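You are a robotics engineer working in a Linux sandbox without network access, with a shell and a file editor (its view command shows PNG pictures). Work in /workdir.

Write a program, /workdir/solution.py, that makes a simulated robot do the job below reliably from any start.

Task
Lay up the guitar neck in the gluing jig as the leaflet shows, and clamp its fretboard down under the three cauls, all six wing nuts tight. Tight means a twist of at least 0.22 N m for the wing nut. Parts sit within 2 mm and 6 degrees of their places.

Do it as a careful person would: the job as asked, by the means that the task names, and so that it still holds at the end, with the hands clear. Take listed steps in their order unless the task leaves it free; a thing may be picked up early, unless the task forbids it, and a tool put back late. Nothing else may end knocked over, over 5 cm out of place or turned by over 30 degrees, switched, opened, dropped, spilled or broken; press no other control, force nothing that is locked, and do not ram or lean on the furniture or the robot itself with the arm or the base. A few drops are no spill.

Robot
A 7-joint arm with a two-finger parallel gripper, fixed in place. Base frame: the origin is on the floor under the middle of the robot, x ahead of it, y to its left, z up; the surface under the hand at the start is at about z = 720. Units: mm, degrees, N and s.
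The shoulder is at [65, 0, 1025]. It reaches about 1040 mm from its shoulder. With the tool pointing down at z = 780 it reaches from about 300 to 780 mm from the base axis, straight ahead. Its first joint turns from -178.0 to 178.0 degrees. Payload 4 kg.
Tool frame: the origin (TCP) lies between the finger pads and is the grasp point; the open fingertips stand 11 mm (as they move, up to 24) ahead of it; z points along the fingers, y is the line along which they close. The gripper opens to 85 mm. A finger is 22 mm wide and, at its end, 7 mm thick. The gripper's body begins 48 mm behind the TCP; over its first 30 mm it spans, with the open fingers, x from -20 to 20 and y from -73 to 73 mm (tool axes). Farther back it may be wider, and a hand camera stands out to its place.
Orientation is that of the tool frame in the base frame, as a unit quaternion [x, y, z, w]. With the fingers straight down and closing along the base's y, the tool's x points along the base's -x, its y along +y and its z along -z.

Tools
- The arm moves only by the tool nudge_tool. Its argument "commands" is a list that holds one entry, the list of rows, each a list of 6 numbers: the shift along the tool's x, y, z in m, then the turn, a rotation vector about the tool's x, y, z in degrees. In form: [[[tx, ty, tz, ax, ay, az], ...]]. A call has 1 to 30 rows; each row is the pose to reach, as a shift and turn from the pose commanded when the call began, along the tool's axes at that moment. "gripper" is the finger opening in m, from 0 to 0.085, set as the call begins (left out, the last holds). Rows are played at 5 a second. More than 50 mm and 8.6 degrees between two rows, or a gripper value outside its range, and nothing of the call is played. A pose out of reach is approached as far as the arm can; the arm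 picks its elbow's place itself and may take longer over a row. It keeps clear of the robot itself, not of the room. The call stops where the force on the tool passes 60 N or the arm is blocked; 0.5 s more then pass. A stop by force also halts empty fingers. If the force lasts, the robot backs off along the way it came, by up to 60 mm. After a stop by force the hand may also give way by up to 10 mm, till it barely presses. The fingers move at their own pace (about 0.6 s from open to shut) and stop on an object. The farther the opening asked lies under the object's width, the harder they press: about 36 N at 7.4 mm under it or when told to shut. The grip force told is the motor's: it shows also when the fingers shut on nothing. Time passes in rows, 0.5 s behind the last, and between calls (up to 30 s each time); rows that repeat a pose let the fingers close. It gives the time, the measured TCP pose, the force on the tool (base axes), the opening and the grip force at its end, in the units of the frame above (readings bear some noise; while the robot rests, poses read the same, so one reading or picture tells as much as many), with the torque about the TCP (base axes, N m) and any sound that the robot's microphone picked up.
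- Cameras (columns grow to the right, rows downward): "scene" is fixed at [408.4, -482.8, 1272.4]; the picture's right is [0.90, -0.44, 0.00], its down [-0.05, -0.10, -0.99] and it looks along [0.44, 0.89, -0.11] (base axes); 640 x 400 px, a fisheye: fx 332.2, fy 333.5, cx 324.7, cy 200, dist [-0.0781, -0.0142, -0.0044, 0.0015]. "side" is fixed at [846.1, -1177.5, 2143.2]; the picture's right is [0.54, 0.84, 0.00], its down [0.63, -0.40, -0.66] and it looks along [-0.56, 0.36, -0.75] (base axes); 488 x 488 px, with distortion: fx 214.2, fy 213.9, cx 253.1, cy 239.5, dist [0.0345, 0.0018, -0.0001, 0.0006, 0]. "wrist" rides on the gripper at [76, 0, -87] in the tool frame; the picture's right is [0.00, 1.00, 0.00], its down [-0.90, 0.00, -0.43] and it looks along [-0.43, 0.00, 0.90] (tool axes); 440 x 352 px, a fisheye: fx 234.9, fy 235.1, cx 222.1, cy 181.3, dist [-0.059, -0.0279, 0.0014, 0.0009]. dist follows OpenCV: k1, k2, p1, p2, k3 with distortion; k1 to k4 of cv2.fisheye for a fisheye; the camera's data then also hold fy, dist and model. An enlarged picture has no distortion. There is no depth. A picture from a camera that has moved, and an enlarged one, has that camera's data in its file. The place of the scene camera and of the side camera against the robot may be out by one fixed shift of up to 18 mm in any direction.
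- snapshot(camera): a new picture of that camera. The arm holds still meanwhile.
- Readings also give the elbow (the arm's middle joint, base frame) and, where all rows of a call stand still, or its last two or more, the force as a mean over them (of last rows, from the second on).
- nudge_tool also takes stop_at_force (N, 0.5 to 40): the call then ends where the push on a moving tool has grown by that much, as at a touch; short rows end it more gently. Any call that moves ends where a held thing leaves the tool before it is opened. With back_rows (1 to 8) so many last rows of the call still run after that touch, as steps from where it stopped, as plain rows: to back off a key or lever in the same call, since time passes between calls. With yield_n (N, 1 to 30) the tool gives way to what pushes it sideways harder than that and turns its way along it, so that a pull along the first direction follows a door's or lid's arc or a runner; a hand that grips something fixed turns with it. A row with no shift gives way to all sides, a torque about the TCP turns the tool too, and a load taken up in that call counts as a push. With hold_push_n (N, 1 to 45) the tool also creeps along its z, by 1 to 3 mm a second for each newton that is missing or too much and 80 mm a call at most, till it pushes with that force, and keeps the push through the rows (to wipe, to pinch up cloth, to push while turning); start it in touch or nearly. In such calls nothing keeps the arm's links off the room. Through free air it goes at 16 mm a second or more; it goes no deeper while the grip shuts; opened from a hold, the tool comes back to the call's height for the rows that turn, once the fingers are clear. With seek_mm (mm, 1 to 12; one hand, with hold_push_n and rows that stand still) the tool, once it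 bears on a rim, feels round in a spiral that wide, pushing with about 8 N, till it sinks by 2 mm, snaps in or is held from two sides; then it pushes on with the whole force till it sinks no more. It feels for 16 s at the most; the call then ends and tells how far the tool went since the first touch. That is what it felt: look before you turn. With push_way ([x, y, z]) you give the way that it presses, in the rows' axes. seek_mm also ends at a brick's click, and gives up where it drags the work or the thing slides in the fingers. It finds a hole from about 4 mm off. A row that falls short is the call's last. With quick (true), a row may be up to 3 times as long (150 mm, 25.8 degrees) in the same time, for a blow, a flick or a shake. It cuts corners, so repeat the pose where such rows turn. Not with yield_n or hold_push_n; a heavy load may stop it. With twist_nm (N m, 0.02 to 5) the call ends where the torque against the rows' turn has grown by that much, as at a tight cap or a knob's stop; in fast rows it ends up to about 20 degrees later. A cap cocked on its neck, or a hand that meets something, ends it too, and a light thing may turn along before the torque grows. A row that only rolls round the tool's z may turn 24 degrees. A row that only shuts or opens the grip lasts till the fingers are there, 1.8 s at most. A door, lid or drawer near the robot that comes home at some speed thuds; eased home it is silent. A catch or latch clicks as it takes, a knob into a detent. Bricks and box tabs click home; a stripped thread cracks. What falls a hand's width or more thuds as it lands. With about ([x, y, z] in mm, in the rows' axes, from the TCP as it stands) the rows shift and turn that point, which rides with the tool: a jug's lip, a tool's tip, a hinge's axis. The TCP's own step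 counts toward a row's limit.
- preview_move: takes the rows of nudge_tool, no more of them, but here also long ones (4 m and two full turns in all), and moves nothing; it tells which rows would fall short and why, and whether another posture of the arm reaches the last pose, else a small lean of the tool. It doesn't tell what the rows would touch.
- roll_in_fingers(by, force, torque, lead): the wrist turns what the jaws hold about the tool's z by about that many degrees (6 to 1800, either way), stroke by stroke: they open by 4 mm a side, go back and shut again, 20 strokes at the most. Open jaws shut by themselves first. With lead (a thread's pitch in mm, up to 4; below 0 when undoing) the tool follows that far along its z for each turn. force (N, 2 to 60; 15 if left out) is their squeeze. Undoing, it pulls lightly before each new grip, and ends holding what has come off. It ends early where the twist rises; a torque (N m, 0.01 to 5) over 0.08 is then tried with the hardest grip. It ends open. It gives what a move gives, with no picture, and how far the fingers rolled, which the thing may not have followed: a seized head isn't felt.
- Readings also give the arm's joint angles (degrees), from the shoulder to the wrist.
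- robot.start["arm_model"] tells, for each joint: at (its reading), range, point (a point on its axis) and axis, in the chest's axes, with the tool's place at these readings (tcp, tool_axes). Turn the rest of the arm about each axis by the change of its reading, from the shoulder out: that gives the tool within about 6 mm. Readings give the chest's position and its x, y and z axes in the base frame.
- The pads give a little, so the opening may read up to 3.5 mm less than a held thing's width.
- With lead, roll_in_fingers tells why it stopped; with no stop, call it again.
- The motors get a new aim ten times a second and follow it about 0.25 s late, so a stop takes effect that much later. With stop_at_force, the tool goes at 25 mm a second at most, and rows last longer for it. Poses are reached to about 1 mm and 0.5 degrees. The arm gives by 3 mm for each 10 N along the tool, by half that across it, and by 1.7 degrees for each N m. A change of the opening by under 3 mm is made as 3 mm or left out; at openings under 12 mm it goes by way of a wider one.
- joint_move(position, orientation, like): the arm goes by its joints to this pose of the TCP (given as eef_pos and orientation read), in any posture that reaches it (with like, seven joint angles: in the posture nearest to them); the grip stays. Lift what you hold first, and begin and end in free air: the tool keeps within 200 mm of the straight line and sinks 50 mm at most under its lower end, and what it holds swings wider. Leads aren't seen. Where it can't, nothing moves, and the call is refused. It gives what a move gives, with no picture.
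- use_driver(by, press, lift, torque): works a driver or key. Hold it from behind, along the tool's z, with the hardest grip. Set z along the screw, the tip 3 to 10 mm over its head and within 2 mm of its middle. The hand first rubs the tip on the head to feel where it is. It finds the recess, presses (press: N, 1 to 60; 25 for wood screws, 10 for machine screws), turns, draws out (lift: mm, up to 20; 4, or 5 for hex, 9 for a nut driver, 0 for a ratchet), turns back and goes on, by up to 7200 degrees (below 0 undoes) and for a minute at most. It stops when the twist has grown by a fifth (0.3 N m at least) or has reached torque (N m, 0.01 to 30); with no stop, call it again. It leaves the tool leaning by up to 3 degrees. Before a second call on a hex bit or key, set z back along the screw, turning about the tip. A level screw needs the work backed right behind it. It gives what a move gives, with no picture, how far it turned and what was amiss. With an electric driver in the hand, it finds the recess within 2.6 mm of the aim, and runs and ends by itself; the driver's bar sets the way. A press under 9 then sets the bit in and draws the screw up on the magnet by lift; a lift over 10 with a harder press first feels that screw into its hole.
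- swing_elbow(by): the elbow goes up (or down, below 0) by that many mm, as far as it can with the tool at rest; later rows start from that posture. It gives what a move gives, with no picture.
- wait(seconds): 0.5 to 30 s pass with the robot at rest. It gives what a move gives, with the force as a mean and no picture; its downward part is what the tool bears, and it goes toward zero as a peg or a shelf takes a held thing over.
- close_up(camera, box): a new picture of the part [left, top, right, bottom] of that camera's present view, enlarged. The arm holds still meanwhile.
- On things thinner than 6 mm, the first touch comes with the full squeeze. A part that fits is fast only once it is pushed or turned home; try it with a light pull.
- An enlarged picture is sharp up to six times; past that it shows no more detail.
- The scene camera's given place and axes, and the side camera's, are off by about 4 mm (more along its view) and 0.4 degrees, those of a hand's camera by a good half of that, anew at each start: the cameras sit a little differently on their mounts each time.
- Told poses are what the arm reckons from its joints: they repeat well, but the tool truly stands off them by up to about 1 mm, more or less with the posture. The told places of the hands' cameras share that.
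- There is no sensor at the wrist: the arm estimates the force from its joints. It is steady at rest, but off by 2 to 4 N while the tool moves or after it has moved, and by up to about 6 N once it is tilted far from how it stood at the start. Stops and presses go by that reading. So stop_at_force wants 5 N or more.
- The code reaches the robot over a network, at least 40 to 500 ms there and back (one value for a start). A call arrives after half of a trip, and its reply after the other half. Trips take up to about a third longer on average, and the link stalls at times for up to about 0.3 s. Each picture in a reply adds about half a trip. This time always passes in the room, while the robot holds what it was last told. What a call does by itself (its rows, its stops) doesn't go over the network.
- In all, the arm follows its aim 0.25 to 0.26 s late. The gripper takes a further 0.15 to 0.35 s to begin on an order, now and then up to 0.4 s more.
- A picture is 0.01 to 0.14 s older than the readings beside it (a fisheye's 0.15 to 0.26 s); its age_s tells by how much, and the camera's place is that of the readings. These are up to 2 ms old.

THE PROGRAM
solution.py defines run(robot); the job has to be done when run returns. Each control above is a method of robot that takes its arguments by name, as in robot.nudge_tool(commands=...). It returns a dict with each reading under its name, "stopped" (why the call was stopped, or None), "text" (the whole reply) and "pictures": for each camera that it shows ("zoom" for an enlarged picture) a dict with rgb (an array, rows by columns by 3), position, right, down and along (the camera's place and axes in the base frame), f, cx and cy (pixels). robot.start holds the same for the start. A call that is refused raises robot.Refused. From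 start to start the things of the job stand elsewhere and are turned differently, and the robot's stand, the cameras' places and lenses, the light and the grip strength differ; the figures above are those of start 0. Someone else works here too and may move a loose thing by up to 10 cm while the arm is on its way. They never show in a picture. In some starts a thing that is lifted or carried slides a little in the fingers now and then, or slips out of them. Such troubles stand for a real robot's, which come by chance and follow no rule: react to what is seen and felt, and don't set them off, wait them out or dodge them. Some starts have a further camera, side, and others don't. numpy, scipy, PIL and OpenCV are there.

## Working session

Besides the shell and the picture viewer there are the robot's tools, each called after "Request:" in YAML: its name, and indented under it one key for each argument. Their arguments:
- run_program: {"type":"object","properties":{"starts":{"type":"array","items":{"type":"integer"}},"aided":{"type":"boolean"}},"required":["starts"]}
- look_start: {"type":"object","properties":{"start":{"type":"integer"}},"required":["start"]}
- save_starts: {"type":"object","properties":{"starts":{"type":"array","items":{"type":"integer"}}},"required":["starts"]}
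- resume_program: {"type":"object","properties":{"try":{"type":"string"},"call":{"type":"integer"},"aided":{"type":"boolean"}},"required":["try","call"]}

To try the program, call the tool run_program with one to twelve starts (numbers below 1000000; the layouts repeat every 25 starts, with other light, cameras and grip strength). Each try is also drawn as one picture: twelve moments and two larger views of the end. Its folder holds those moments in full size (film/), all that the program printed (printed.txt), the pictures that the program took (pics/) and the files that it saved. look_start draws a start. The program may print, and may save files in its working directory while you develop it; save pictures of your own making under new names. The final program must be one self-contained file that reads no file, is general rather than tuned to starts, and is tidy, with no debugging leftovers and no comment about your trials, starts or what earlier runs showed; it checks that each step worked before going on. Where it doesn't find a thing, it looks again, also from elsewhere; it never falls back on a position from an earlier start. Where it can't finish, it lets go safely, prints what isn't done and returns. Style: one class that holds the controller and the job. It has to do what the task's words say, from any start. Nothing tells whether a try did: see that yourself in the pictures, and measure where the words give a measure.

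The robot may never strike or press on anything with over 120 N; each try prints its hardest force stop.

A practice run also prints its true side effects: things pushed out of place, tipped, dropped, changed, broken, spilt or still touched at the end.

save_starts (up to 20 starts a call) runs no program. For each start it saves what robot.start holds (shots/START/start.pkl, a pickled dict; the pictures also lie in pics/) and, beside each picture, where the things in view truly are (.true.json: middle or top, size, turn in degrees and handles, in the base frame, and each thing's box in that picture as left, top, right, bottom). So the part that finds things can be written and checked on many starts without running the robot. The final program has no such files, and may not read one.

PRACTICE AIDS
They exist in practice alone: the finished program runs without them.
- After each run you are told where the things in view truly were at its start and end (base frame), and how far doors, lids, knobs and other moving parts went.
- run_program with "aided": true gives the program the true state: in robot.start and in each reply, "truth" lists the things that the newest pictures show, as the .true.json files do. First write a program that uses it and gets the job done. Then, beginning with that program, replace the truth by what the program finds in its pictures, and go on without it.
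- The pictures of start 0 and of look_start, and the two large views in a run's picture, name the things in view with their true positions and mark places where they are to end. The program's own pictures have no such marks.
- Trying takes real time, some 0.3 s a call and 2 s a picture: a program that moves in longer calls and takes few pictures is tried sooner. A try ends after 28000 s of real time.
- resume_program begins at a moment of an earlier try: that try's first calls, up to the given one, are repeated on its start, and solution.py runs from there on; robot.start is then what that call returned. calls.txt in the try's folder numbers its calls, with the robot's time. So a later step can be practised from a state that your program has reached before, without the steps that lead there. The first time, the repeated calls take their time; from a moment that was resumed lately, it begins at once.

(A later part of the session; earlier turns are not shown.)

```bash
cd /workdir; cat dev/harness.py dev/exp_a.py dev/off.py dev/build.sh dev/mv.sh dev/ed.py dev/mkstate.py; cat dev/state.py | head -c 300
```

```text
# ---------------- development harness ----------------
import pickle, time, traceback, json
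real_print = print; LOG = open('log.txt', 'w'); SPY = []
def print(*a, **k):
    if 'file' in k: return real_print(*a, **k)
    real_print(*a, file=LOG, flush=True); t = ' '.join(map(str, a))
    if any(w in t for w in ('Trying', 'FAILED', 'DONE', 'INHAND', 'Not done')): real_print(f'[{SPY[0].n if SPY else 0}]', t.replace('Trying again: ', ''))
def things(o):
    t = o.get('truth') or []
    return t['things'] if isinstance(t, dict) else t
class Spy:
    def __init__(s, robot):
        s.r = robot; s.start = robot.start; s.Refused = robot.Refused; s.truth = things(robot.start); s.n = 0; s.log = open('moves.txt', 'w')
    def __getattr__(s, name):
        f = getattr(s.r, name)
        def call(**kw):
            o = f(**kw); s.n += 1
            if 'truth' in o and o.get('pictures'): s.truth = things(o)
            extra = [l[:160] for l in o['text'].split('\n') if l.split(':')[0] not in ('clock','eef_pos','orientation','wrist_force','ft_torque','finger_gap','grip_force','joint angles','elbow','chest position','chest axes') and not l.startswith('joints allow') and not l.startswith('truth')]
            k = {a: (len(b[0]) if a == 'commands' else b) for a, b in kw.items()}
            if 'eef_pos' in o:
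                s.clock = o['clock']; J = getattr(s, 'job', None)
                p = np.round(apply(inverse(J.frame), o['eef_pos']), 1).tolist() if J else o['eef_pos']
                print(s.n, o['clock'], name, k, 'p', p, 'F', o['wrist_force'], 'T', o['ft_torque'], 'gap', o['finger_gap'], o['grip_force'], np.round(o['joint angles']).astype(int).tolist(), o['stopped'], extra, file=s.log, flush=True)
            else: print(s.n, name, k, file=s.log, flush=True)
            return o
        return call
def true_parts(job, truth, name=None):
    out = []
    for t in truth:
        if name is None or t['name'] == name:
            out.append((t['name'], apply(inverse(job.frame), t['centre']), wrap(t['yaw'] - heading(job.frame[:3, 0])), t['tilt']))
    return out
def record(job, spy):
    """Keeps every view, and the arguments of settle and of last looks, in rec.pkl."""
    out = open('rec.pkl', 'wb'); count = [0]
    def put(**k): pickle.dump(dict(k, call=spy.n, frame=job.frame, err=job.mount_error, bench=job.bench_colour), out); out.flush()
    shoot, settle, spot, fit_part = job.shoot, job.settle, job.spot, job.fit_part; depth = [0]
    def s(*a, **k):
        v = shoot(*a, **k); v.id = count[0]; count[0] += 1
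        p = dict(v.picture); p['rgb'] = cv2.imencode('.png', p['rgb'])[1]
        put(what='view', id=v.id, picture=p, gap=job.gap, tool=job.measured, truth=spy.truth, held=job.held and (job.held.part.kind.name, job.held.grip)); return v
    def se(guess, views):
        pose = guess.pose; depth[0] += 1; r = settle(guess, views); depth[0] -= 1
        put(what='settle', kind=guess.kind.name, pose=pose, views=[v.id for v in views], result=r.pose, share=r.share, score=r.score)
        print(f'  [{spy.n}] settle {guess.kind.name} at {centre(r).round(1)} tilt {np.degrees(np.arccos(min(r.pose[2,2],1))):.0f} share {r.share:.2f} score {r.score:.2f}'); return r
    def sp(sort, views, area, *a):
        r = spot(sort, views, area, *a); put(what='spot', kind=sort.name, views=[v.id for v in views], found=[(p.pose, p.score) for p in r]); return r
    def fp(part, views, *a):
        pose = part.pose; r = fit_part(part, views, *a)
        if not depth[0]: put(what='fit', kind=part.kind.name, pose=pose, views=[v.id for v in views], result=part.pose, share=r, args=a)
        return r
    job.shoot, job.settle, job.spot, job.fit_part = s, se, sp, fp
def dump_state(job):
    part = lambda p: dict(vars(p), kind=p.kind.name)
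    held = job.held and dict(vars(job.held), part=[p is job.held.part for p in job.parts].index(True))
    return dict(frame=job.frame, mount_error=job.mount_error, bench_colour=job.bench_colour, commanded=job.commanded, mount=job.mount,
                lens=dict(job.lens, rgb=np.zeros((352, 440, 0))), shoulder=job.shoulder, links=job.links), [part(p) for p in job.parts], held
def load_state(spy, state):
    job = NeckJob.__new__(NeckJob); job.robot = spy; vars(job).update(state[0]); byname = {k.name: k for k in KINDS}
    job.note(spy.start); job.aim_doubt = np.diag([0.3] * 3 + [0.1] * 3) ** 2; job.doubtful = []
    job.parts = [SimpleNamespace(**dict(p, kind=byname[p['kind']])) for p in state[1]]
    job.held = state[2] and SimpleNamespace(**dict(state[2], part=job.parts[state[2]['part']]))
    return job
def begin(robot, state=None):
    spy = Spy(robot); job = load_state(spy, pickle.loads(__import__('base64').b64decode(state))) if state else NeckJob(spy); spy.job = job; record(job, spy)
    spy.clock = robot.start['clock']; SPY.append(spy)
    def say(t):
        print(f'== {t} call {spy.n} t={spy.clock}', flush=True); pickle.dump(dump_state(job), open(f'state{spy.n}.pkl', 'wb'))
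    return spy, job, say
def watch(job, spy):
    carry=job.carry
    def c(pose):
        carry(pose); job.shoot(apply(job.tool,(10,0,20)),130); K=job.held.part.kind
        p=SimpleNamespace(kind=K,pose=job.tool@job.held.grip); c0=centre(p)
        T=[(apply(inverse(job.frame),t['centre']),t) for t in spy.truth if t['name'].endswith(K.name)]
        if T:
            c1,t=min(T,key=lambda q:np.linalg.norm(q[0]-c0)); d=c1-c0-[0,0,0.5]+(apply(p.pose,(9,0,0))-p.pose[:3,3] if K is ROD else 0)
            tilt=t['tilt']-np.degrees(np.arccos(min(p.pose[2,2],1)))
            if abs(d).max()>2.2 or abs(tilt)>(6 if K is NUT else 2): print(f'  [{spy.n}] INHAND',K.name,d.round(1),'tilt',round(tilt))
    job.carry=c
def run(robot):
    spy, job, say = begin(robot); watch(job, spy); times=[]
    try:
        job.measure_up(); say('survey')
        for name,*step in job.steps():
            ok = job.attempt(*step); say(step[0].__name__)
            if not ok: print('FAILED', name); break
        else: job.rise(60); job.shoot(); print('DONE')
    except Exception: traceback.print_exc(file=__import__('sys').stdout)
import sys,pickle,glob; sys.path.insert(0,'/workdir/dev')
for f in sorted(glob.glob('/workdir/src/*.py')): exec(compile(open(f).read() if False else '', f, 'exec'))
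exec(compile(''.join(open(f).read() for f in sorted(glob.glob('/workdir/src/*.py'))),'/tmp/all.py','exec'))
open('/tmp/all.py','w').write(''.join(open(f).read() for f in sorted(glob.glob('/workdir/src/*.py'))))
from data import load, show
from lay import truth, frame
np.set_printoptions(precision=2,suppress=True,linewidth=170)
def mkjob(n):
    return NeckJob(SimpleNamespace(start=pickle.load(open(f'/workdir/shots/{n%25}/start.pkl','rb'))))
def draw(job,view,P,im=None,col=(255,0,0),z=2):
    im=cv2.resize(view.picture['rgb'],None,fx=z,fy=z,interpolation=cv2.INTER_CUBIC) if im is None else im
    for u,v in job.pixels(view,P):
        if abs(u)<2000 and abs(v)<2000: cv2.circle(im,(int(round((u+.5)*z-.5)),int(round((v+.5)*z-.5))),1 if z>1 else 0,col,-1)
    return im
NAME={'truss rod':ROD,'carbon strip':STRIP,'slotted fretboard':BOARD,'bone nut':BONE,'cork-faced caul':CAUL,'wing nut':NUT}
def bench_col(j,V): j.bench_colour=np.median(np.vstack([v.log[j.bare_bench(v)][::7] for v in V]),axis=0)

BYNAME={k.name:k for k in KINDS}
class Rec:
    def __init__(s,run):
        s.dir=glob.glob(f'/workdir/runs/{run}*')[0]; s.n=int(s.dir.split('start')[1]); s.items=[]; f=open(s.dir+'/rec.pkl','rb')
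        while True:
            try: s.items.append(pickle.load(f))
            except Exception: break
        s.V={i['id']:i for i in s.items if i['what']=='view'}; s.j=mkjob(s.n); s.j.mount=move(75.5,-.4,-86.8)@move(*-s.j.mount[:3,3])@s.j.mount
    def at(s,i): s.j.frame,s.j.mount_error,s.j.bench_colour=i['frame'],i['err'],i['bench']; return s.j
    def view(s,k):
        i=s.V[k]; p=dict(i['picture']); p['rgb']=cv2.imdecode(p['rgb'],1); s.j.gap=i['gap']; return s.j.as_view(p)
    def of(s,what,kind=None): return [i for i in s.items if i['what']==what and (kind is None or i.get('kind','').startswith(kind))]
def outline(j,v,p,z=1):
    P=silhouette(shown_pieces(p.kind,p.pose),v,inverse(j.camera(v))@p.pose); return draw(j,v,apply(p.pose,P[:,0]),z=z)
#!/bin/bash
# build.sh [experiment]  -> solution.py
cd /workdir
if [ -z "$1" ]; then cat src/*.py > solution.py; else cat src/*.py dev/harness.py dev/state.py dev/$1.py > solution.py; fi
python3 -m py_compile solution.py && python3 -m pyflakes solution.py 2>/dev/null | grep -i undefined; wc -l solution.py
#!/bin/bash
# mv.sh run from to [width]
awk -v a=$2 -v b=$3 '$1>=a && $1<=b' /workdir/runs/$1*/moves.txt | sed -E "s/nudge_tool//; s/'commands'/n/; s/'stop_at_force'/saf/; s/'gripper'/g/; s/np.float64\(([0-9.]{1,6})[0-9]*\)/\1/g; s/'mean force: \[[^]]*\]',? ?//; s/ None \[\]//; s/, /,/g" | grep -v close_up | cut -c1-${4:-200}
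def sub(f,a,b,c=1):
    f='/workdir/src/'+f if '/' not in f else f
    s=open(f).read(); assert a in s,(f,a); open(f,'w').write(s.replace(a,b,c))
def between(f,a,b,new):
    f='/workdir/src/'+f if '/' not in f else f
    s=open(f).read(); i=s.index(a); k=s.index(b,i) if b else len(s); open(f,'w').write(s[:i]+new+s[k:])
import sys,glob,base64
d=glob.glob(f'/workdir/runs/{sys.argv[1]}*')[0]
open('/workdir/dev/state.py','w').write('STATE = %r\n'%base64.b64encode(open(f'{d}/state{sys.argv[2]}.pkl','rb').read()))
STATE = b'gASV7xEAAAAAAAB9lCiMBWZyYW1llIwWbnVtcHkuX2NvcmUubXVsdGlhcnJheZSMDF9yZWNvbnN0cnVjdJSTlIwFbnVtcHmUjAduZGFycmF5lJOUSwCFlEMBYpSHlFKUKEsBSwRLBIaUaAWMBWR0eXBllJOUjAJmOJSJiIeUUpQoSwOMATyUTk5OSv////9K/////0sAdJRiiUOA/lsLi9ZeTr/kLjgZ///vP8L0p7ak1/s+6kl9PH0AhEAhH5q1/v/vv6tiMmezXk6/S69VjEH7Q7/qWW/52R
```

```bash
cd /workdir; ls runs/024_start0; cat runs/024_start0/log.txt | cut -c1-170 | tail -70
```

```text
calls.txt
film
film.png
log.txt
moves.txt
pics
printed.txt
rec.pkl
solution.py
state110.pkl
state131.pkl
state155.pkl
state170.pkl
state185.pkl
state200.pkl
state267.pkl
state332.pkl
state374.pkl
state44.pkl
state520.pkl
state66.pkl
state88.pkl
== survey call 44 t=83.3
  [48] settle truss rod at [ -66.2 -163.9   13.8] tilt 0 share 0.91 score 0.87
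   along 4 0.83
   short 0.33
   feel [39.9 40.2]
== lay_in_channel call 66 t=151.7
  [70] settle carbon strip at [-74.6 -95.7  11. ] tilt 0 share 0.93 score 0.60
   along 4 0.43
   short 0.94
   feel [40.  40.3]
== lay_in_channel call 88 t=203.1
  [92] settle carbon strip at [ -74.9 -129.8   10.5] tilt 1 share 0.92 score 0.64
   along 4 0.3
   short 0.14
   feel [39.9 40.1]
== lay_in_channel call 110 t=253.8
  [114] settle fretboard at [ -74.8 -220.    10.5] tilt 0 share 1.00 score 0.90
   feel [45.7 46.1]
== lay_board call 131 t=295.8
  [135] settle bone nut at [ 296.6 -170.5    6.8] tilt 0 share 1.00 score 0.82
   down 2.82
   squared 44.0 16.8 [-224.8   -0.    67.9]
   feel [48.6]
== stand_bone call 155 t=343.7
  [159] settle caul at [333.3 -74.7   8.5] tilt 0 share 0.93 score 0.84
== lay_caul call 170 t=376.2
  [174] settle caul at [ 224.3 -151.8    9.2] tilt 0 share 1.00 score 0.79
== lay_caul call 185 t=404.9
  [189] settle caul at [ 337.4 -239.1    9.8] tilt 0 share 1.00 score 0.58
== lay_caul call 200 t=435.1
  [205] settle wing nut at [-319.5 -103.3    7.4] tilt 92 share 0.94 score 0.94
  [222] settle wing nut at [-122.4 -204.    10.2] tilt 2 share 0.81 score 0.75
   nut height 66.4 reckoned 66.6 lean 0 
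== fit_nut call 267 t=633.0
  [271] settle wing nut at [-483.3 -223.4    7.8] tilt 92 share 0.93 score 0.94
  [288] settle wing nut at [ -27.8 -204.6   10.6] tilt 1 share 0.77 score 0.74
   nut height 66.4 reckoned 66.6 lean 0 
== fit_nut call 332 t=823.8
   stroke 40 True -0.08 19.6 1.5 [-0.7 -0.5  0.2] 64.6
   stroke 44 True 0.23 18.4 8.8 [0.  0.5 0.1] 64.6
   stroke 12 True 0.36 21.2 14.3 [-0.1  0.1  0.1] 64.5
   stroke 5 True 0.38 21.2 15.7 [-0.3 -0.1  0.4] 64.5
== tighten call 374 t=924.8
  [378] settle wing nut at [-490.7 -127.3    6.4] tilt 90 share 0.98 score 0.96
Trying again: the wing nut slipped out of the fingers.
  [407] settle wing nut at [-466.7 -157.6    5.7] tilt 120 share 0.90 score 0.94
  [423] settle wing nut at [ -83.4 -165.9    5.9] tilt 119 share 0.98 score 0.95
Trying again: the wing nut slipped out of the fingers.
  [454] settle wing nut at [-163.4 -132.     6. ] tilt 119 share 0.97 score 0.94
Trying again: the wing nut slipped out of the fingers.
Trying again: the arm did not reach its goal.
Trying again: the arm did not reach its goal.
== fit_nut call 520 t=1186.2
FAILED a wing nut
```

```bash
cd /workdir; dev/mv.sh 024_start0 372 432 190
```

```text
372 921.9  {n: 24,'twist_nm': 0.6} p [-170.0,46.6,91.3] F [-1.5,0.4,-1.1] T [0.01,-0.38,0.38] gap 21.2 15.7 [54,62,-15,48,14,71,68] stopped in row 9: the torque grew by the amount asked; the
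373 923.3  {n: 2} p [-170.7,46.4,91.1] F [-0.7,1.2,-1.3] T [-0.01,-0.14,-0.06] gap 21.6 1.9 [54,62,-16,48,15,71,74] stopped in row 2: the held thing left the tool; the commanded pose is now 
374 924.8  {n: 4} p [-170.3,46.2,116.5] F [-1.0,1.3,-1.9] T [-0.11,-0.14,-0.07] gap 18.4 0.0 [54,61,-16,46,15,74,74]
375 928.0  {n: 12,g: 0.085} p [-447.3,-168.7,99.1] F [-0.9,-0.1,-0.2] T [-0.11,-0.1,-0.21] gap 85.2 0.0 [88,48,-6,78,5,44,-3]
377 931.8  {n: 15,g: 0.085} p [-381.6,-95.8,68.3] F [-0.2,-1.3,-0.4] T [0.18,0.22,-0.27] gap 85.2 0.1 [53,62,-37,71,10,48,74]
379 937.0  {n: 17,g: 0.0517} p [-487.6,-131.8,57.3] F [-1.2,1.2,-1.5] T [-0.04,0.01,-0.29] gap 52.4 0.0 [98,53,8,78,1,30,-23]
381 939.6  {n: 8,saf: 18.0} p [-488.1,-131.9,23.2] F [-0.4,0.6,-0.7] T [-0.02,-0.13,-0.09] gap 52.4 0.0 [98,57,8,78,1,26,-23]
382 940.6  {n: 2} p [-488.0,-132.0,23.2] F [-0.4,0.6,-0.6] T [-0.02,-0.14,-0.09] gap 52.4 0.1 [98,57,8,78,1,26,-23]
383 941.8  {n: 1,g: 0.0277} p [-488.5,-131.6,25.2] F [-0.9,1.0,2.2] T [0.19,-0.16,-0.22] gap 38.1 29.9 [99,56,8,78,1,27,-23]
384 943.2  {n: 4} p [-487.7,-132.2,48.6] F [-1.2,0.8,-1.3] T [-0.14,-0.11,-0.17] gap 38.1 30.0 [99,54,9,78,-1,29,-21]
385 944.7  {n: 21} p [-417.9,-144.1,56.8] F [-1.0,1.2,-1.5] T [-0.06,-0.1,-0.21] gap 28.4 0.0 [89,52,2,78,0,42,-8] stopped in row 5: the held thing left the tool; the commanded pose is now t
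386 946.0  {n: 1,g: 0.0384} p [-417.9,-144.3,56.4] F [-1.1,1.3,-1.6] T [-0.08,-0.12,-0.2] gap 38.4 0.0 [89,52,2,78,0,42,-8]
387 947.6  {n: 5} p [-417.6,-144.3,97.1] F [-2.4,0.3,-1.4] T [0.01,-0.19,-0.25] gap 38.4 0.0 [89,48,2,76,0,47,-9]
388 952.0  {n: 19,g: 0.085} p [289.2,-70.2,241.3] F [-1.3,-0.6,-2.3] T [0.22,-0.18,-0.19] gap 85.2 0.1 [18,38,9,70,-12,65,38]
390 954.5  {n: 9,g: 0.085} p [8.5,-69.7,241.7] F [-1.2,-1.9,-2.9] T [0.37,-0.37,0.01] gap 85.2 0.1 [49,27,8,88,-5,55,5]
392 956.9  {n: 8,g: 0.085} p [-250.9,-70.2,241.8] F [-3.0,0.6,-0.8] T [-0.07,-0.44,-0.17] gap 85.2 0.1 [78,35,9,75,-1,62,-25]
394 959.3  {n: 8,g: 0.085} p [-511.4,-42.9,229.5] F [-1.9,0.6,-1.9] T [0.09,-0.32,-0.26] gap 85.2 0.1 [99,56,14,39,7,68,-49]
396 961.4  {n: 7,g: 0.085} p [-510.5,-260.5,241.0] F [-0.9,-0.6,-1.5] T [0.1,-0.22,-0.08] gap 85.2 0.0 [111,41,11,63,1,71,-58]
398 964.5  {n: 8,g: 0.085} p [-250.0,-260.2,241.2] F [-3.3,0.1,-0.6] T [0.03,-0.38,-0.18] gap 85.2 0.0 [82,15,-5,106,10,51,-47]
400 966.9  {n: 8,g: 0.085} p [9.5,-219.6,248.1] F [-2.3,-0.2,1.0] T [0.03,-0.36,-0.06] gap 85.2 0.0 [46,14,4,105,-1,60,4]
402 969.4  {n: 9,g: 0.085} p [289.4,-260.1,241.3] F [-2.3,-0.5,-2.3] T [0.17,-0.34,-0.12] gap 85.2 0.0 [10,19,14,102,-15,54,56]
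404 977.7  {n: 20,g: 0.085} p [-423.0,-200.1,98.2] F [-0.3,0.8,-1.3] T [-0.13,-0.04,-0.22] gap 85.2 0.2 [88,44,-6,88,7,39,-5]
406 981.5  {n: 15,g: 0.085} p [-358.7,-126.6,68.6] F [-0.4,0.0,-1.2] T [0.06,0.09,-0.01] gap 85.2 0.1 [49,59,-40,80,12,44,73]
408 990.9  {n: 17,g: 0.0517} p [-463.5,-159.4,56.1] F [-1.6,1.9,-0.8] T [-0.2,-0.28,0.11] gap 52.4 0.0 [87,60,-9,60,9,61,-2]
410 993.6  {n: 8,saf: 18.0} p [-463.4,-159.8,22.6] F [-1.4,-1.0,0.0] T [0.28,-0.24,0.07] gap 52.4 0.2 [87,63,-9,60,10,58,-2]
411 994.7  {n: 2} p [-463.6,-159.8,22.9] F [-1.5,-1.0,0.0] T [0.28,-0.23,0.07] gap 52.4 0.0 [87,63,-9,60,10,58,-2]
412 995.9  {n: 1,g: 0.0277} p [-463.4,-159.1,24.4] F [1.2,-1.1,1.4] T [0.25,-0.06,-0.01] gap 38.1 34.3 [88,62,-9,60,10,58,-2]
413 997.3  {n: 4} p [-463.0,-160.8,48.0] F [-1.3,0.5,-1.4] T [-0.13,-0.21,-0.15] gap 38.1 34.7 [87,60,-9,60,9,60,-2]
414 1001.9  {n: 20} p [-79.8,-166.6,41.3] F [-2.4,-1.0,-1.6] T [0.26,-0.36,-0.02] gap 38.1 34.7 [46,42,-13,108,17,32,34]
416 1004.3  {n: 8,saf: 18.0} p [-79.9,-167.3,24.4] F [-2.1,-0.9,-0.9] T [0.21,-0.31,-0.01] gap 38.1 34.2 [47,44,-12,108,18,29,34]
417 1005.3  {n: 2} p [-79.9,-167.3,24.4] F [-2.2,-1.1,-0.8] T [0.21,-0.31,-0.01] gap 38.1 33.7 [47,44,-12,108,18,29,34]
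418 1006.5  {n: 1,g: 0.0501} p [-79.9,-167.3,24.4] F [-2.1,-1.1,-0.9] T [0.2,-0.32,-0.02] gap 50.0 0.0 [47,44,-12,108,18,29,34]
419 1007.9  {n: 4} p [-80.0,-167.3,59.6] F [-0.2,1.1,0.3] T [-0.2,-0.07,-0.15] gap 50.0 0.0 [46,40,-14,107,16,34,35]
420 1011.0  {n: 12,g: 0.085} p [-74.4,-208.1,106.7] F [-1.3,-0.5,-1.2] T [0.17,-0.19,-0.12] gap 84.8 0.1 [52,30,-5,113,4,37,-3]
422 1014.9  {n: 16,g: 0.085} p [23.9,-203.1,68.1] F [-0.1,-0.3,1.2] T [-0.07,0.07,-0.24] gap 84.8 0.0 [-5,46,-40,118,6,25,86]
424 1022.4  {n: 30,g: 0.0518} p [-60.9,-174.8,135.5] F [-0.6,1.6,-0.4] T [-0.13,0.12,-0.1] gap 52.0 0.0 [35,34,7,110,-46,52,-46]
425 1024.6  {n: 8,g: 0.0518} p [-73.3,-171.6,56.7] F [-1.3,-1.3,-0.3] T [0.25,-0.04,-0.44] gap 52.0 0.1 [27,45,-1,127,-92,38,-13]
427 1027.2  {n: 8,saf: 18.0} p [-73.8,-171.6,23.0] F [-1.4,0.8,3.4] T [0.0,0.13,-0.25] gap 52.0 0.7 [27,50,-1,127,-100,39,-4]
428 1028.2  {n: 2} p [-73.7,-171.6,23.0] F [-1.3,1.3,0.6] T [0.01,0.1,-0.24] gap 52.0 0.1 [27,50,-1,127,-100,39,-4]
429 1029.4  {n: 1,g: 0.0278} p [-73.8,-171.9,24.7] F [-2.2,-0.3,3.2] T [0.1,-0.07,-0.55] gap 38.1 31.5 [27,50,-1,127,-100,39,-4]
430 1030.8  {n: 4} p [-73.6,-171.6,48.2] F [-1.4,0.2,-0.5] T [0.01,-0.02,-0.37] gap 38.1 31.7 [27,46,-1,127,-96,38,-10]
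431 1034.8  {n: 22} p [-147.0,-131.1,96.5] F [-4.5,0.1,-4.3] T [-0.19,-0.83,0.32] gap 28.1 0.0 [108,77,56,66,-6,85,-115] stopped in row 17: the held thing left the tool; the commanded pose i
432 1036.2  {n: 1,g: 0.0381} p [-147.2,-130.6,96.7] F [-4.1,0.4,-3.2] T [-0.13,-0.66,0.34] gap 38.1 0.1 [108,77,56,65,-6,85,-115]
```

```bash
cd /workdir; dev/mv.sh 024_start0 432 520 170 | awk 'NR>8' | cut -c1-170; cat runs/024_start0/printed.txt | tail -20
```

```text
446 1057.0  {n: 8,g: 0.085} p [9.0,-219.1,248.4] F [-0.5,0.4,-1.3] T [0.09,-0.18,-0.14] gap 85.2 0.0 [37,15,-8,105,2,60,0]
448 1059.5  {n: 9,g: 0.085} p [289.8,-260.1,241.9] F [-2.8,-0.4,-0.6] T [0.13,-0.45,-0.13] gap 85.2 0.0 [-1,19,0,101,-9,53,51]
450 1067.0  {n: 14,g: 0.085} p [-144.7,-190.0,98.3] F [-1.3,1.6,0.2] T [-0.26,-0.1,-0.13] gap 85.2 0.1 [60,30,-5,117,6,23,-5]
452 1070.8  {n: 15,g: 0.085} p [-53.2,-154.2,68.9] F [-1.8,0.1,0.1] T [0.2,-0.04,-0.1] gap 85.2 0.1 [7,50,-43,109,14,29,76]
453 1073.7 swing_elbow {'by': 200} p [-53.1,-154.0,69.2] F [-2.3,0.3,1.5] T [-0.08,-0.14,-0.12] gap 85.2 0.0 [33,41,-2,110,-42,37,126] None ['out of reach,approached as f
455 1083.9  {n: 30,g: 0.0517} p [-178.8,-129.3,55.0] F [-3.4,-0.9,-2.6] T [-0.17,-0.57,0.42] gap 52.0 0.1 [81,72,-8,54,-143,-97,30]
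456 1084.9  {n: 2,g: 0.0517} p [-178.6,-129.1,55.3] F [-3.4,-1.0,-2.5] T [-0.15,-0.56,0.43] gap 52.0 0.2 [81,72,-8,54,-143,-97,30]
458 1087.5  {n: 8,saf: 18.0} p [-179.0,-129.1,21.8] F [-2.7,-1.3,0.1] T [0.0,-0.78,0.18] gap 52.0 0.1 [81,76,-8,53,-143,-96,28]
459 1088.5  {n: 2} p [-179.2,-129.1,21.9] F [-2.7,-0.2,-2.2] T [0.01,-0.8,0.29] gap 52.0 0.2 [81,76,-8,52,-143,-96,28]
460 1089.7  {n: 1,g: 0.0277} p [-179.6,-129.1,23.3] F [-2.8,-0.4,0.3] T [-0.03,-0.74,0.24] gap 38.1 31.3 [81,76,-8,52,-143,-96,28]
461 1091.1  {n: 4} p [-178.9,-129.0,47.3] F [-3.2,0.6,-3.1] T [-0.24,-0.67,0.14] gap 38.1 31.4 [80,73,-9,53,-143,-98,29]
462 1094.1  {n: 19} p [-47.7,-130.2,59.9] F [0.3,-2.8,0.5] T [0.35,0.0,-0.14] gap 28.1 0.0 [6,57,-50,101,-154,-39,72] stopped in row 13: the held thing left the tool; the
463 1095.3  {n: 1,g: 0.0381} p [-47.7,-130.0,60.1] F [-0.7,-1.4,0.5] T [0.24,0.06,-0.18] gap 38.1 0.0 [5,57,-50,101,-154,-39,72]
464 1096.9  {n: 5} p [-48.1,-130.6,100.3] F [-0.6,2.6,-1.7] T [-0.33,0.22,0.03] gap 38.1 0.0 [3,55,-56,100,-153,-45,69]
465 1101.5  {n: 19,g: 0.085} p [289.6,-69.9,241.5] F [-2.8,0.2,-0.1] T [-0.06,-0.46,-0.16] gap 85.2 0.0 [-16,59,-80,68,-122,-83,176]
466 1102.4 swing_elbow {'by': 200} p [289.5,-69.9,241.6] F [-2.8,0.3,-0.3] T [-0.06,-0.45,-0.17] gap 85.2 0.1 [-16,59,-80,68,-122,-83,176] None ['out of reach,approached 
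468 1105.0  {n: 9,g: 0.085} p [9.1,-69.6,241.1] F [-0.9,-0.6,-0.6] T [0.14,-0.28,-0.21] gap 85.2 0.0 [5,50,-78,87,-125,-75,139]
469 1107.8 swing_elbow {'by': 200} p [9.3,-69.7,241.2] F [-1.0,1.1,-1.5] T [-0.04,-0.19,-0.23] gap 85.2 0.1 [32,28,-18,88,-169,-56,173] None ['out of reach,approached as 
471 1110.1  {n: 8,g: 0.085} p [-250.9,-69.5,240.6] F [-1.3,1.1,-0.9] T [-0.2,-0.29,-0.3] gap 85.2 0.0 [52,40,-39,74,-147,-68,132]
473 1112.5  {n: 8,g: 0.085} p [-510.4,-42.2,229.2] F [-3.6,-1.4,-0.7] T [0.34,-0.4,-0.33] gap 85.2 0.0 [87,58,-27,38,-135,-74,117]
475 1114.7  {n: 7,g: 0.085} p [-510.5,-260.5,241.1] F [-2.5,0.2,0.1] T [-0.05,-0.36,-0.17] gap 84.8 0.0 [90,46,-34,62,-146,-77,102]
477 1117.0  {n: 8,g: 0.085} p [-250.7,-260.2,241.1] F [-1.4,-0.2,-1.2] T [-0.08,-0.29,-0.04] gap 85.2 0.1 [55,20,-41,106,-155,-55,118]
478 1118.4 swing_elbow {'by': 200} p [-251.1,-260.0,241.9] F [-2.3,0.3,-0.9] T [-0.12,-0.4,-0.15] gap 85.2 0.0 [66,17,-26,106,-161,-53,124] None ['out of reach,approached
480 1120.8  {n: 8,g: 0.085} p [9.5,-219.1,248.8] F [-2.0,0.6,-3.4] T [0.01,-0.34,-0.12] gap 85.2 0.0 [12,19,-41,104,-166,-62,167]
481 1122.2 swing_elbow {'by': 200} p [9.4,-219.1,248.8] F [-2.5,-0.2,-2.4] T [0.06,-0.39,-0.13] gap 85.2 0.0 [22,17,-27,104,-172,-61,173] None ['out of reach,approached a
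483 1125.2  {n: 9,g: 0.085} p [289.5,-260.7,242.1] F [0.4,-1.0,-0.6] T [0.18,0.04,-0.13] gap 85.2 0.0 [-48,51,-90,100,-128,-74,176]
484 1126.1 swing_elbow {'by': 200} p [289.4,-260.6,242.2] F [0.4,-1.0,-0.6] T [0.18,0.04,-0.13] gap 85.2 0.0 [-48,51,-90,100,-128,-74,176] None ['out of reach,approached 
486 1133.2  {n: 12,g: 0.085} p [-65.4,-187.9,101.1] F [-1.8,1.9,-1.2] T [-0.2,-0.25,-0.26] gap 84.8 0.1 [11,49,-67,119,-110,-49,116]
487 1135.7 swing_elbow {'by': 200} p [-65.0,-187.8,101.2] F [-2.3,1.1,-2.2] T [-0.07,-0.28,-0.13] gap 85.2 0.0 [38,30,-21,120,-153,-23,155] None ['out of reach,approached
489 1139.7  {n: 15,g: 0.085} p [12.5,-172.3,134.9] F [-1.7,0.9,0.3] T [-0.22,-0.12,-0.34] gap 85.2 0.1 [0,108,-137,116,-89,-117,175] None ['out of reach,approached as far
490 1140.5  {n: 4} p [12.6,-172.5,135.1] F [-1.7,1.1,0.3] T [-0.23,-0.15,-0.34] gap 85.2 0.0 [0,108,-137,116,-89,-117,175] None ['out of reach,approached as far as the ar
491 1141.3  {n: 4} p [12.5,-172.6,135.1] F [-1.8,1.0,0.4] T [-0.23,-0.14,-0.34] gap 85.2 0.0 [0,108,-137,116,-89,-117,175] None ['out of reach,approached as far as the ar
492 1142.1  {n: 4} p [12.5,-172.6,135.1] F [-1.7,1.1,0.3] T [-0.23,-0.14,-0.34] gap 85.2 0.0 [0,108,-137,116,-89,-117,175] None ['out of reach,approached as far as the ar
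493 1144.9  {n: 11,g: 0.085} p [288.7,-69.5,241.9] F [0.8,1.1,-1.6] T [-0.11,0.02,-0.04] gap 85.2 0.0 [-14,74,-107,68,-97,-102,168]
494 1146.7 swing_elbow {'by': 200} p [288.8,-69.2,241.6] F [-2.3,-0.8,-0.9] T [0.14,-0.35,-0.18] gap 84.8 0.0 [-16,60,-80,68,-121,-83,175] None ['out of reach,approached 
496 1149.3  {n: 9,g: 0.085} p [9.2,-69.7,241.1] F [-1.1,-0.5,-0.5] T [0.14,-0.17,-0.05] gap 85.2 0.1 [5,50,-78,87,-124,-76,139]
497 1152.0 swing_elbow {'by': 200} p [8.9,-69.7,241.1] F [-1.0,0.3,-1.6] T [0.05,-0.12,-0.14] gap 84.8 0.2 [29,29,-22,88,-166,-56,170] None ['out of reach,approached as f
499 1154.3  {n: 8,g: 0.085} p [-251.1,-69.5,241.5] F [-1.5,-1.4,0.6] T [0.11,-0.37,-0.11] gap 85.2 0.2 [53,40,-38,74,-148,-67,132]
501 1156.7  {n: 8,g: 0.085} p [-510.4,-42.6,229.8] F [-1.4,-0.2,-1.3] T [0.07,-0.29,-0.35] gap 85.2 0.1 [87,59,-28,39,-134,-74,117]
503 1158.8  {n: 7,g: 0.085} p [-510.4,-259.7,242.6] F [-0.6,-0.4,-0.1] T [0.12,0.0,-0.1] gap 84.8 0.0 [90,45,-34,62,-146,-77,102]
505 1161.2  {n: 8,g: 0.085} p [-250.2,-260.3,241.5] F [-1.9,1.2,-1.0] T [-0.19,-0.36,-0.16] gap 85.2 0.1 [54,20,-42,106,-155,-55,118]
506 1162.6 swing_elbow {'by': 200} p [-250.5,-260.2,241.5] F [-1.6,-0.6,-1.4] T [0.14,-0.36,-0.07] gap 85.2 0.1 [64,17,-28,106,-161,-53,124] None ['out of reach,approache
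508 1165.0  {n: 8,g: 0.085} p [9.1,-218.3,248.8] F [-1.9,-0.3,-1.0] T [0.04,-0.26,-0.09] gap 84.8 0.1 [12,19,-41,104,-166,-62,167]
509 1166.3 swing_elbow {'by': 200} p [9.1,-218.6,248.6] F [-1.9,0.7,-0.9] T [-0.02,-0.31,-0.12] gap 84.8 0.1 [23,17,-26,104,-172,-61,173] None ['out of reach,approached a
511 1169.1  {n: 9,g: 0.085} p [289.7,-259.9,241.7] F [-0.6,0.7,-0.1] T [-0.12,-0.12,-0.14] gap 85.2 0.1 [-48,50,-89,100,-128,-73,175]
512 1170.0 swing_elbow {'by': 200} p [289.4,-259.9,241.7] F [-0.6,0.7,-0.1] T [-0.13,-0.11,-0.13] gap 85.2 0.0 [-48,50,-89,100,-128,-73,175] None ['out of reach,approache
514 1177.0  {n: 12,g: 0.085} p [-65.4,-187.8,101.2] F [-3.2,0.9,0.5] T [0.02,-0.42,-0.34] gap 85.2 0.0 [11,49,-67,119,-110,-50,116]
515 1179.6 swing_elbow {'by': 200} p [-65.0,-187.7,101.1] F [-2.3,0.6,0.5] T [-0.06,-0.3,-0.22] gap 84.8 0.2 [39,30,-20,120,-153,-24,155] None ['out of reach,approached a
517 1183.6  {n: 15,g: 0.085} p [12.7,-172.1,134.2] F [-1.0,1.4,-0.6] T [-0.19,-0.1,-0.32] gap 85.2 0.1 [0,108,-137,115,-89,-117,175] None ['out of reach,approached as far
518 1184.4  {n: 4} p [12.3,-172.2,134.5] F [-1.0,1.3,-0.6] T [-0.19,-0.1,-0.31] gap 85.2 0.0 [1,108,-136,115,-89,-117,175] None ['out of reach,approached as far as the ar
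519 1185.2  {n: 4} p [12.3,-172.2,134.5] F [-1.0,1.3,-0.6] T [-0.19,-0.09,-0.31] gap 85.2 0.0 [1,108,-136,115,-89,-117,175] None ['out of reach,approached as far as the a
520 1186.2  {n: 4} p [12.3,-172.2,134.4] F [-0.9,1.4,-0.6] T [-0.2,-0.08,-0.3] gap 85.2 0.1 [1,108,-136,115,-89,-117,175] None ['out of reach,approached as far as the arm
[385] the wing nut slipped out of the fingers.
[431] the wing nut slipped out of the fingers.
[462] the wing nut slipped out of the fingers.
[492] the arm did not reach its goal.
[520] the arm did not reach its goal.
[520] FAILED a wing nut
```

```bash
cd /workdir; cat runs/024_start1/log.txt | cut -c1-170 | tail -22; dev/mv.sh 024_start1 322 337 190;  dev/mv.sh 024_start1 354 364 190; dev/mv.sh 024_start1 380 446 150 | grep -v "g: 0.085"
```

```text
  [211] settle caul at [ 362.2 -154.     7.2] tilt 0 share 0.97 score 0.88
== lay_caul call 222 t=455.2
  [226] settle wing nut at [-443.   -75.9    6.7] tilt 92 share 0.93 score 0.94
  [242] settle wing nut at [ -66.1 -171.8    5.7] tilt 91 share 1.00 score 0.95
  [259] settle wing nut at [ -20.9 -166.1    0.8] tilt 118 share 0.29 score 0.42
  [263] settle wing nut at [ -20.5 -166.2    1.1] tilt 121 share 0.31 score 0.45
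  [284] settle wing nut at [ -16.3 -167.4    8. ] tilt 1 share 0.95 score 0.79
   nut height 66.5 reckoned 66.7 lean 4 
== fit_nut call 326 t=713.6
  [330] settle wing nut at [-376.1 -238.7    6.9] tilt 91 share 1.00 score 0.95
Trying again: the fingers did not shut on the wing nut.
  [357] settle wing nut at [-379.8 -236.7    7.5] tilt 91 share 1.00 score 0.94
Trying again: the fingers did not shut on the wing nut.
  [384] settle wing nut at [-493.3 -127.8    6.7] tilt 90 share 0.92 score 0.93
  [400] settle wing nut at [ -74.5 -209.     1.2] tilt 121 share 0.28 score 0.37
  [404] settle wing nut at [ -74.1 -210.     2.1] tilt 119 share 0.28 score 0.37
  [424] settle wing nut at [-390.9 -235.     5.9] tilt 123 share 0.95 score 0.94
Trying again: the arm did not reach its goal.
Trying again: the arm did not reach its goal.
Trying again: the arm did not reach its goal.
== fit_nut call 499 t=1012.3
FAILED a wing nut
322 701.8  {n: 12,'twist_nm': 0.35} p [-169.4,45.7,92.2] F [0.9,1.4,0.7] T [-0.22,0.08,-0.09] gap 18.7 0.4 [71,71,51,38,-49,80,-119]
323 707.4  {n: 19,g: 0.019} p [-169.8,45.3,92.7] F [0.1,0.3,0.2] T [-0.06,-0.1,-0.12] gap 18.7 0.1 [48,72,-43,35,42,78,65]
324 711.1  {n: 10,'twist_nm': 0.35} p [-169.9,45.9,92.5] F [1.0,1.5,3.1] T [-0.03,-0.02,-0.09] gap 19.1 0.9 [70,70,45,38,-43,78,-99]
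325 712.3  {n: 3} p [-169.2,46.3,93.1] F [0.9,0.2,0.6] T [-0.02,0.0,-0.16] gap 18.7 0.0 [69,70,44,37,-42,79,-92]
326 713.6  {n: 4} p [-169.5,45.6,118.1] F [0.8,-0.2,0.5] T [0.15,0.09,-0.17] gap 18.7 0.2 [69,68,44,35,-41,81,-93]
327 719.4  {n: 23,g: 0.085} p [-336.0,-283.0,97.5] F [0.5,-0.3,1.1] T [0.1,-0.07,0.03] gap 85.0 0.0 [96,36,14,106,-16,30,15]
329 723.0  {n: 15,g: 0.085} p [-266.2,-213.6,68.5] F [1.1,0.8,0.5] T [-0.03,-0.01,0.09] gap 85.0 0.0 [47,47,-22,98,-15,35,97]
331 727.7  {n: 15,g: 0.0503} p [-381.2,-237.1,59.1] F [0.1,-0.9,-1.8] T [-0.03,-0.28,-0.09] gap 50.3 0.1 [96,62,8,58,4,78,31]
333 730.2  {n: 8,saf: 18.0} p [-382.3,-237.7,24.9] F [1.2,-0.5,0.5] T [0.02,0.1,-0.1] gap 50.3 0.1 [96,65,7,58,4,74,31]
334 731.2  {n: 2} p [-382.4,-237.6,25.2] F [1.2,-0.5,0.5] T [0.02,0.11,-0.08] gap 50.3 0.1 [96,65,7,58,4,74,31]
335 732.9  {n: 1,g: 0.0263} p [-384.3,-237.6,27.4] F [-0.8,0.0,4.5] T [0.01,-0.06,-0.24] gap 26.9 0.0 [96,64,7,58,4,75,31]
336 734.3  {n: 1,g: 0.036899999999999995} p [-384.2,-237.5,27.5] F [1.0,0.0,0.6] T [-0.03,-0.05,-0.26] gap 36.7 0.2 [96,64,7,58,4,75,31]
337 735.9  {n: 5} p [-382.9,-237.3,65.5] F [0.8,-1.0,0.3] T [0.06,-0.1,-0.24] gap 36.7 0.0 [96,62,7,57,5,79,32]
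354 765.3  {n: 18,g: 0.085} p [-339.7,-283.2,98.8] F [-0.2,0.5,1.7] T [-0.05,-0.18,0.01] gap 85.0 0.0 [86,36,-2,105,3,29,-3]
356 769.0  {n: 15,g: 0.085} p [-269.8,-214.5,68.8] F [-0.5,0.5,1.8] T [-0.04,-0.22,0.04] gap 85.0 0.0 [38,52,-39,98,9,34,77]
358 773.2  {n: 12,g: 0.0501} p [-385.2,-236.9,59.1] F [0.3,-1.0,0.4] T [0.11,-0.17,-0.12] gap 49.9 0.1 [90,60,-14,63,28,74,35]
360 775.7  {n: 8,saf: 18.0} p [-385.8,-237.8,25.0] F [1.0,-0.3,0.6] T [0.09,0.09,-0.02] gap 49.9 0.1 [90,63,-14,64,28,71,34]
361 776.7  {n: 2} p [-385.8,-237.7,25.2] F [1.1,-0.3,0.5] T [0.08,0.09,-0.03] gap 49.9 0.0 [90,63,-14,64,28,71,34]
362 778.5  {n: 1,g: 0.0261} p [-387.7,-238.1,27.9] F [-2.0,-2.5,3.7] T [0.17,-0.26,-0.22] gap 25.0 4.9 [90,63,-14,64,28,71,34]
363 779.9  {n: 1,g: 0.035} p [-387.5,-238.7,28.2] F [0.4,-0.4,-0.1] T [0.08,-0.05,-0.13] gap 35.1 0.0 [90,63,-14,64,28,71,34]
364 781.5  {n: 5} p [-386.7,-237.0,66.2] F [-1.0,-0.5,-0.1] T [0.02,-0.31,-0.26] gap 35.1 0.1 [90,60,-14,63,28,75,35]
385 821.9  {n: 22,g: 0.0517} p [-494.7,-132.8,57.8] F [0.2,-0.9,1.2] T [0.13,-0.1,0.01] gap 52.3 0.1 [107,67,31,51,-11,58,-62]
387 824.5  {n: 8,saf: 18.0} p [-494.7,-133.7,23.6] F [1.6,-1.9,2.2] T [0.24,0.1,0.01] gap 52.3 0.0 [107,70,30,52,-12,54,-62]
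388 825.4  {n: 2} p [-494.7,-133.6,23.6] F [1.6,-1.7,1.7] T [0.23,0.1,0.02] gap 52.3 0.0 [107,70,30,52,-12,54,-62]
389 826.6  {n: 1,g: 0.0277} p [-495.5,-133.8,25.5] F [-0.2,-1.8,3.9] T [0.3,-0.01,0.08] gap 37.8 22.7 [107,69,30,52,-12,55,-62]
390 828.0  {n: 4} p [-494.3,-133.8,49.2] F [-0.3,-1.0,0.8] T [0.19,-0.23,-0.1] gap 37.8 22.4 [107,67,30,51,-11,57,-62]
391 832.9  {n: 22} p [-60.8,-201.4,38.3] F [-0.1,2.0,1.9] T [-0.25,-0.43,0.33] gap 37.8 21.9 [36,66,10,74,-40,86,-23]
393 835.2  {n: 8,saf: 18.0} p [-60.6,-201.4,25.0] F [0.2,1.5,8.0] T [-0.2,-0.21,0.44] gap 37.8 21.8 [35,68,10,73,-40,85,-22]
394 836.2  {n: 2} p [-60.8,-201.4,25.0] F [0.1,2.6,2.2] T [-0.2,-0.32,0.42] gap 37.8 21.9 [35,67,10,74,-40,85,-22]
395 837.3  {n: 1,g: 0.0498} p [-60.8,-201.4,25.1] F [0.3,2.6,1.9] T [-0.2,-0.34,0.41] gap 49.9 0.0 [35,67,10,74,-40,85,-22]
396 838.7  {n: 4} p [-61.1,-201.4,59.9] F [-0.5,2.2,1.5] T [-0.24,-0.35,0.23] gap 49.9 0.1 [35,64,10,75,-40,87,-24]
425 895.8  {n: 30,g: 0.0518} p [-402.9,-243.9,54.4] F [0.4,-3.3,0.2] T [0.15,-0.25,0.12] gap 51.9 0.1 [108,79,-15,47,-121,-101,40]
426 896.6  {n: 1,g: 0.0518} p [-402.9,-243.6,54.9] F [0.5,-3.2,0.5] T [0.13,-0.25,0.09] gap 51.9 0.1 [108,79,-15,47,-121,-101,40]
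428 899.1  {n: 8,saf: 18.0} p [-403.1,-244.3,21.5] F [0.9,-3.3,2.2] T [0.15,-0.47,0.11] gap 51.9 0.1 [108,83,-15,44,-120,-100,38]
429 900.0  {n: 2} p [-403.1,-244.3,21.6] F [1.0,-2.7,0.7] T [0.14,-0.41,0.09] gap 51.9 0.2 [108,83,-15,44,-120,-100,39]
430 901.4  {n: 1,g: 0.0277} p [-403.6,-244.2,22.5] F [0.8,-2.8,-0.4] T [0.05,-0.43,0.03] gap 37.8 23.0 [108,83,-15,45,-120,-100,39]
431 902.8  {n: 4} p [-402.6,-244.3,47.3] F [-0.2,-3.7,-1.4] T [0.26,-0.69,0.12] gap 37.8 23.4 [108,80,-15,46,-120,-100,39]
432 907.1  {n: 18} p [-59.2,-199.4,37.5] F [0.2,1.8,2.2] T [-0.25,-0.42,0.29] gap 37.8 23.6 [5,80,-62,76,-154,-74,110]
433 908.7 swing_elbow {'by': 200} p [-59.4,-199.3,37.7] F [0.5,2.2,2.6] T [-0.26,-0.25,0.24] gap 37.8 22.8 [12,70,-42,77,-174,-70,125] None ['out of r
435 910.7  {n: 8,saf: 18.0} p [-59.7,-198.8,32.9] F [0.7,1.5,2.1] T [-0.23,-0.33,0.11] gap 38.2 24.0 [10,74,-48,76,-167,-71,120] stopped in row 7: the
436 911.7  {n: 2} p [-59.6,-198.8,33.1] F [0.8,1.5,2.2] T [-0.24,-0.33,0.12] gap 38.2 24.1 [10,74,-48,76,-167,-71,120]
437 912.8  {n: 1,g: 0.0502} p [-59.6,-198.8,33.1] F [0.8,1.4,2.5] T [-0.22,-0.31,0.1] gap 50.3 0.0 [10,74,-48,76,-167,-71,120]
438 914.2  {n: 4} p [-59.9,-198.9,68.2] F [0.5,2.0,2.1] T [-0.24,-0.26,0.19] gap 50.3 0.1 [8,73,-55,76,-164,-74,115]
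440 921.4 swing_elbow {'by': 200} p [-67.8,-252.9,112.8] F [0.0,-0.2,0.9] T [0.0,-0.02,-0.07] gap 85.0 0.1 [46,30,-11,112,-171,-39,172] None ['out of 
443 926.0  {n: 4} p [16.3,-250.5,132.0] F [0.8,0.3,2.4] T [-0.14,-0.04,0.06] gap 85.0 0.0 [-2,108,-136,119,-93,-117,175] None ['out of reach,approache
444 926.8  {n: 4} p [17.1,-251.1,130.9] F [0.2,0.5,2.3] T [-0.05,-0.12,0.04] gap 85.0 0.0 [-2,108,-136,119,-93,-117,175] None ['out of reach,approache
445 927.6  {n: 4} p [16.5,-252.2,130.1] F [0.2,1.1,2.0] T [-0.14,-0.06,0.09] gap 85.0 0.0 [-2,108,-136,119,-93,-117,175] None ['out of reach,approache
```

```bash
cd /workdir; cat runs/024_start7/log.txt | cut -c1-170 | sed -n '17,200p' | grep -v "^== \|stroke"; tail -20 runs/024_start7/printed.txt | cut -c1-250
```

```text
  [114] settle fretboard at [ -74.9 -220.    12.2] tilt 0 share 1.00 score 0.89
   feel [45.7 46. ]
  [135] settle bone nut at [342.9 -50.7   5.1] tilt 0 share 1.00 score 0.94
  [143] INHAND bone nut [2.4 0.4 1.1] tilt 0
  [152] settle bone nut at [-123.1 -130.4    7.3] tilt 0 share 1.00 score 0.94
   squared 41.2 0.7 [-224.8   -0.    67.9]
   feel [48.6]
  [175] settle caul at [ 253.3 -184.9    8.1] tilt 0 share 0.99 score 0.88
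  [190] settle caul at [211.9 -90.8   9.1] tilt 0 share 1.00 score 0.90
  [206] settle caul at [ 327.1 -154.4    8.9] tilt 0 share 1.00 score 0.89
  [222] settle wing nut at [-560.8 -144.2    8.2] tilt 89 share 0.93 score 0.95
  [231] INHAND wing nut [-3.3  0.8  0.9] tilt 1
  [239] settle wing nut at [-125.4 -172.3    1.4] tilt 102 share 0.06 score 0.04
  [243] settle wing nut at [-131.5 -167.5    6.3] tilt 120 share 0.16 score 0.04
  [263] settle wing nut at [-136.9 -172.5   10. ] tilt 2 share 0.97 score 0.80
   nut height 66.6 reckoned 66.9 lean 0 
  [310] settle wing nut at [-539.1 -272.2    7.8] tilt 90 share 0.95 score 0.95
  [318] INHAND wing nut [-1.   1.5  2.5] tilt 0
  [326] settle wing nut at [ -78.9 -159.     6.8] tilt 88 share 1.00 score 0.96
Trying again: the fingers did not shut on the wing nut.
  [353] settle wing nut at [ -77.  -162.     7.9] tilt 90 share 1.00 score 0.97
Trying again: the fingers did not shut on the wing nut.
  [380] settle wing nut at [ -74.7 -169.     6.6] tilt 119 share 1.00 score 0.96
  [401] settle wing nut at [-131.3 -167.7    9.3] tilt 1 share 0.94 score 0.81
   nut height 66.4 reckoned 66.4 lean 0 
Trying again: the hand was held back as it rose.
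  [515] settle wing nut at [-571.5 -197.6    7.9] tilt 89 share 0.99 score 0.95
Trying again: the wing nut slipped out of the fingers.
  [543] settle wing nut at [-566.3 -202.2    6.4] tilt 119 share 1.00 score 0.96
  [562] settle wing nut at [-130.4 -167.7    9.1] tilt 1 share 0.83 score 0.78
   down 0.94
   nut height 66.6 reckoned 67.0 lean 0 
  [608] settle wing nut at [-458.    57.3    8.3] tilt 91 share 0.98 score 0.95
  [617] INHAND wing nut [ 2.7 -0.1  0.1] tilt 0
  [626] settle wing nut at [-126.5 -170.1    1.7] tilt 11 share 0.13 score -0.01
  [630] settle wing nut at [-123.8 -172.9    4.8] tilt 8 share 0.17 score 0.06
  [650] settle wing nut at [-114.  -168.1   10.3] tilt 2 share 0.93 score 0.78
   nut height 66.5 reckoned 66.9 lean 0 
Trying again: the hand was held back as it rose.
Trying again: the hand was held back as it rose.
  [785] settle wing nut at [-375.2 -271.7    8.1] tilt 89 share 0.94 score 0.94
  [793] INHAND wing nut [ 3.2 -0.1 -1.3] tilt 1
  [802] settle wing nut at [-122.4 -124.3   10.8] tilt 102 share 0.12 score 0.13
  [806] settle wing nut at [-123.3 -127.4   14.4] tilt 92 share 0.14 score 0.12
  [826] settle wing nut at [-113.5 -134.5   11.3] tilt 1 share 0.96 score 0.78
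   nut height 67.0 reckoned 66.8 lean 12 
  [877] settle wing nut at [-343.5 -104.1    7.7] tilt 90 share 1.00 score 0.95
  [885] INHAND wing nut [5.4 0.2 0.9] tilt 9
  [893] settle wing nut at [ -81.5 -170.9    7.3] tilt 90 share 0.98 score 0.95
  [911] settle wing nut at [ -19.7 -133.9   10. ] tilt 5 share 0.35 score 0.69
  [915] settle wing nut at [ -22.4 -130.7    0.5] tilt 134 share 0.47 score 0.52
Trying again: the arm did not reach its goal.
Trying again: the arm did not reach its goal.
Trying again: the arm did not reach its goal.
Trying again: the arm did not reach its goal.
Trying again: the arm did not reach its goal.
FAILED a wing nut
[77]   [77] INHAND carbon strip [0.2 0.6 4.7] tilt 0
[143]   [143] INHAND bone nut [2.4 0.4 1.1] tilt 0
[231]   [231] INHAND wing nut [-3.3  0.8  0.9] tilt 1
[318]   [318] INHAND wing nut [-1.   1.5  2.5] tilt 0
[331] the fingers did not shut on the wing nut.
[358] the fingers did not shut on the wing nut.
[482] the hand was held back as it rose.
[521] the wing nut slipped out of the fingers.
[617]   [617] INHAND wing nut [ 2.7 -0.1  0.1] tilt 0
[730] the hand was held back as it rose.
[753] the hand was held back as it rose.
[793]   [793] INHAND wing nut [ 3.2 -0.1 -1.3] tilt 1
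[885]   [885] INHAND wing nut [5.4 0.2 0.9] tilt 9
[937] the arm did not reach its goal.
[961] the arm did not reach its goal.
[967] the arm did not reach its goal.
[991] the arm did not reach its goal.
[1020] the arm did not reach its goal.
[1020] FAILED a wing nut
```

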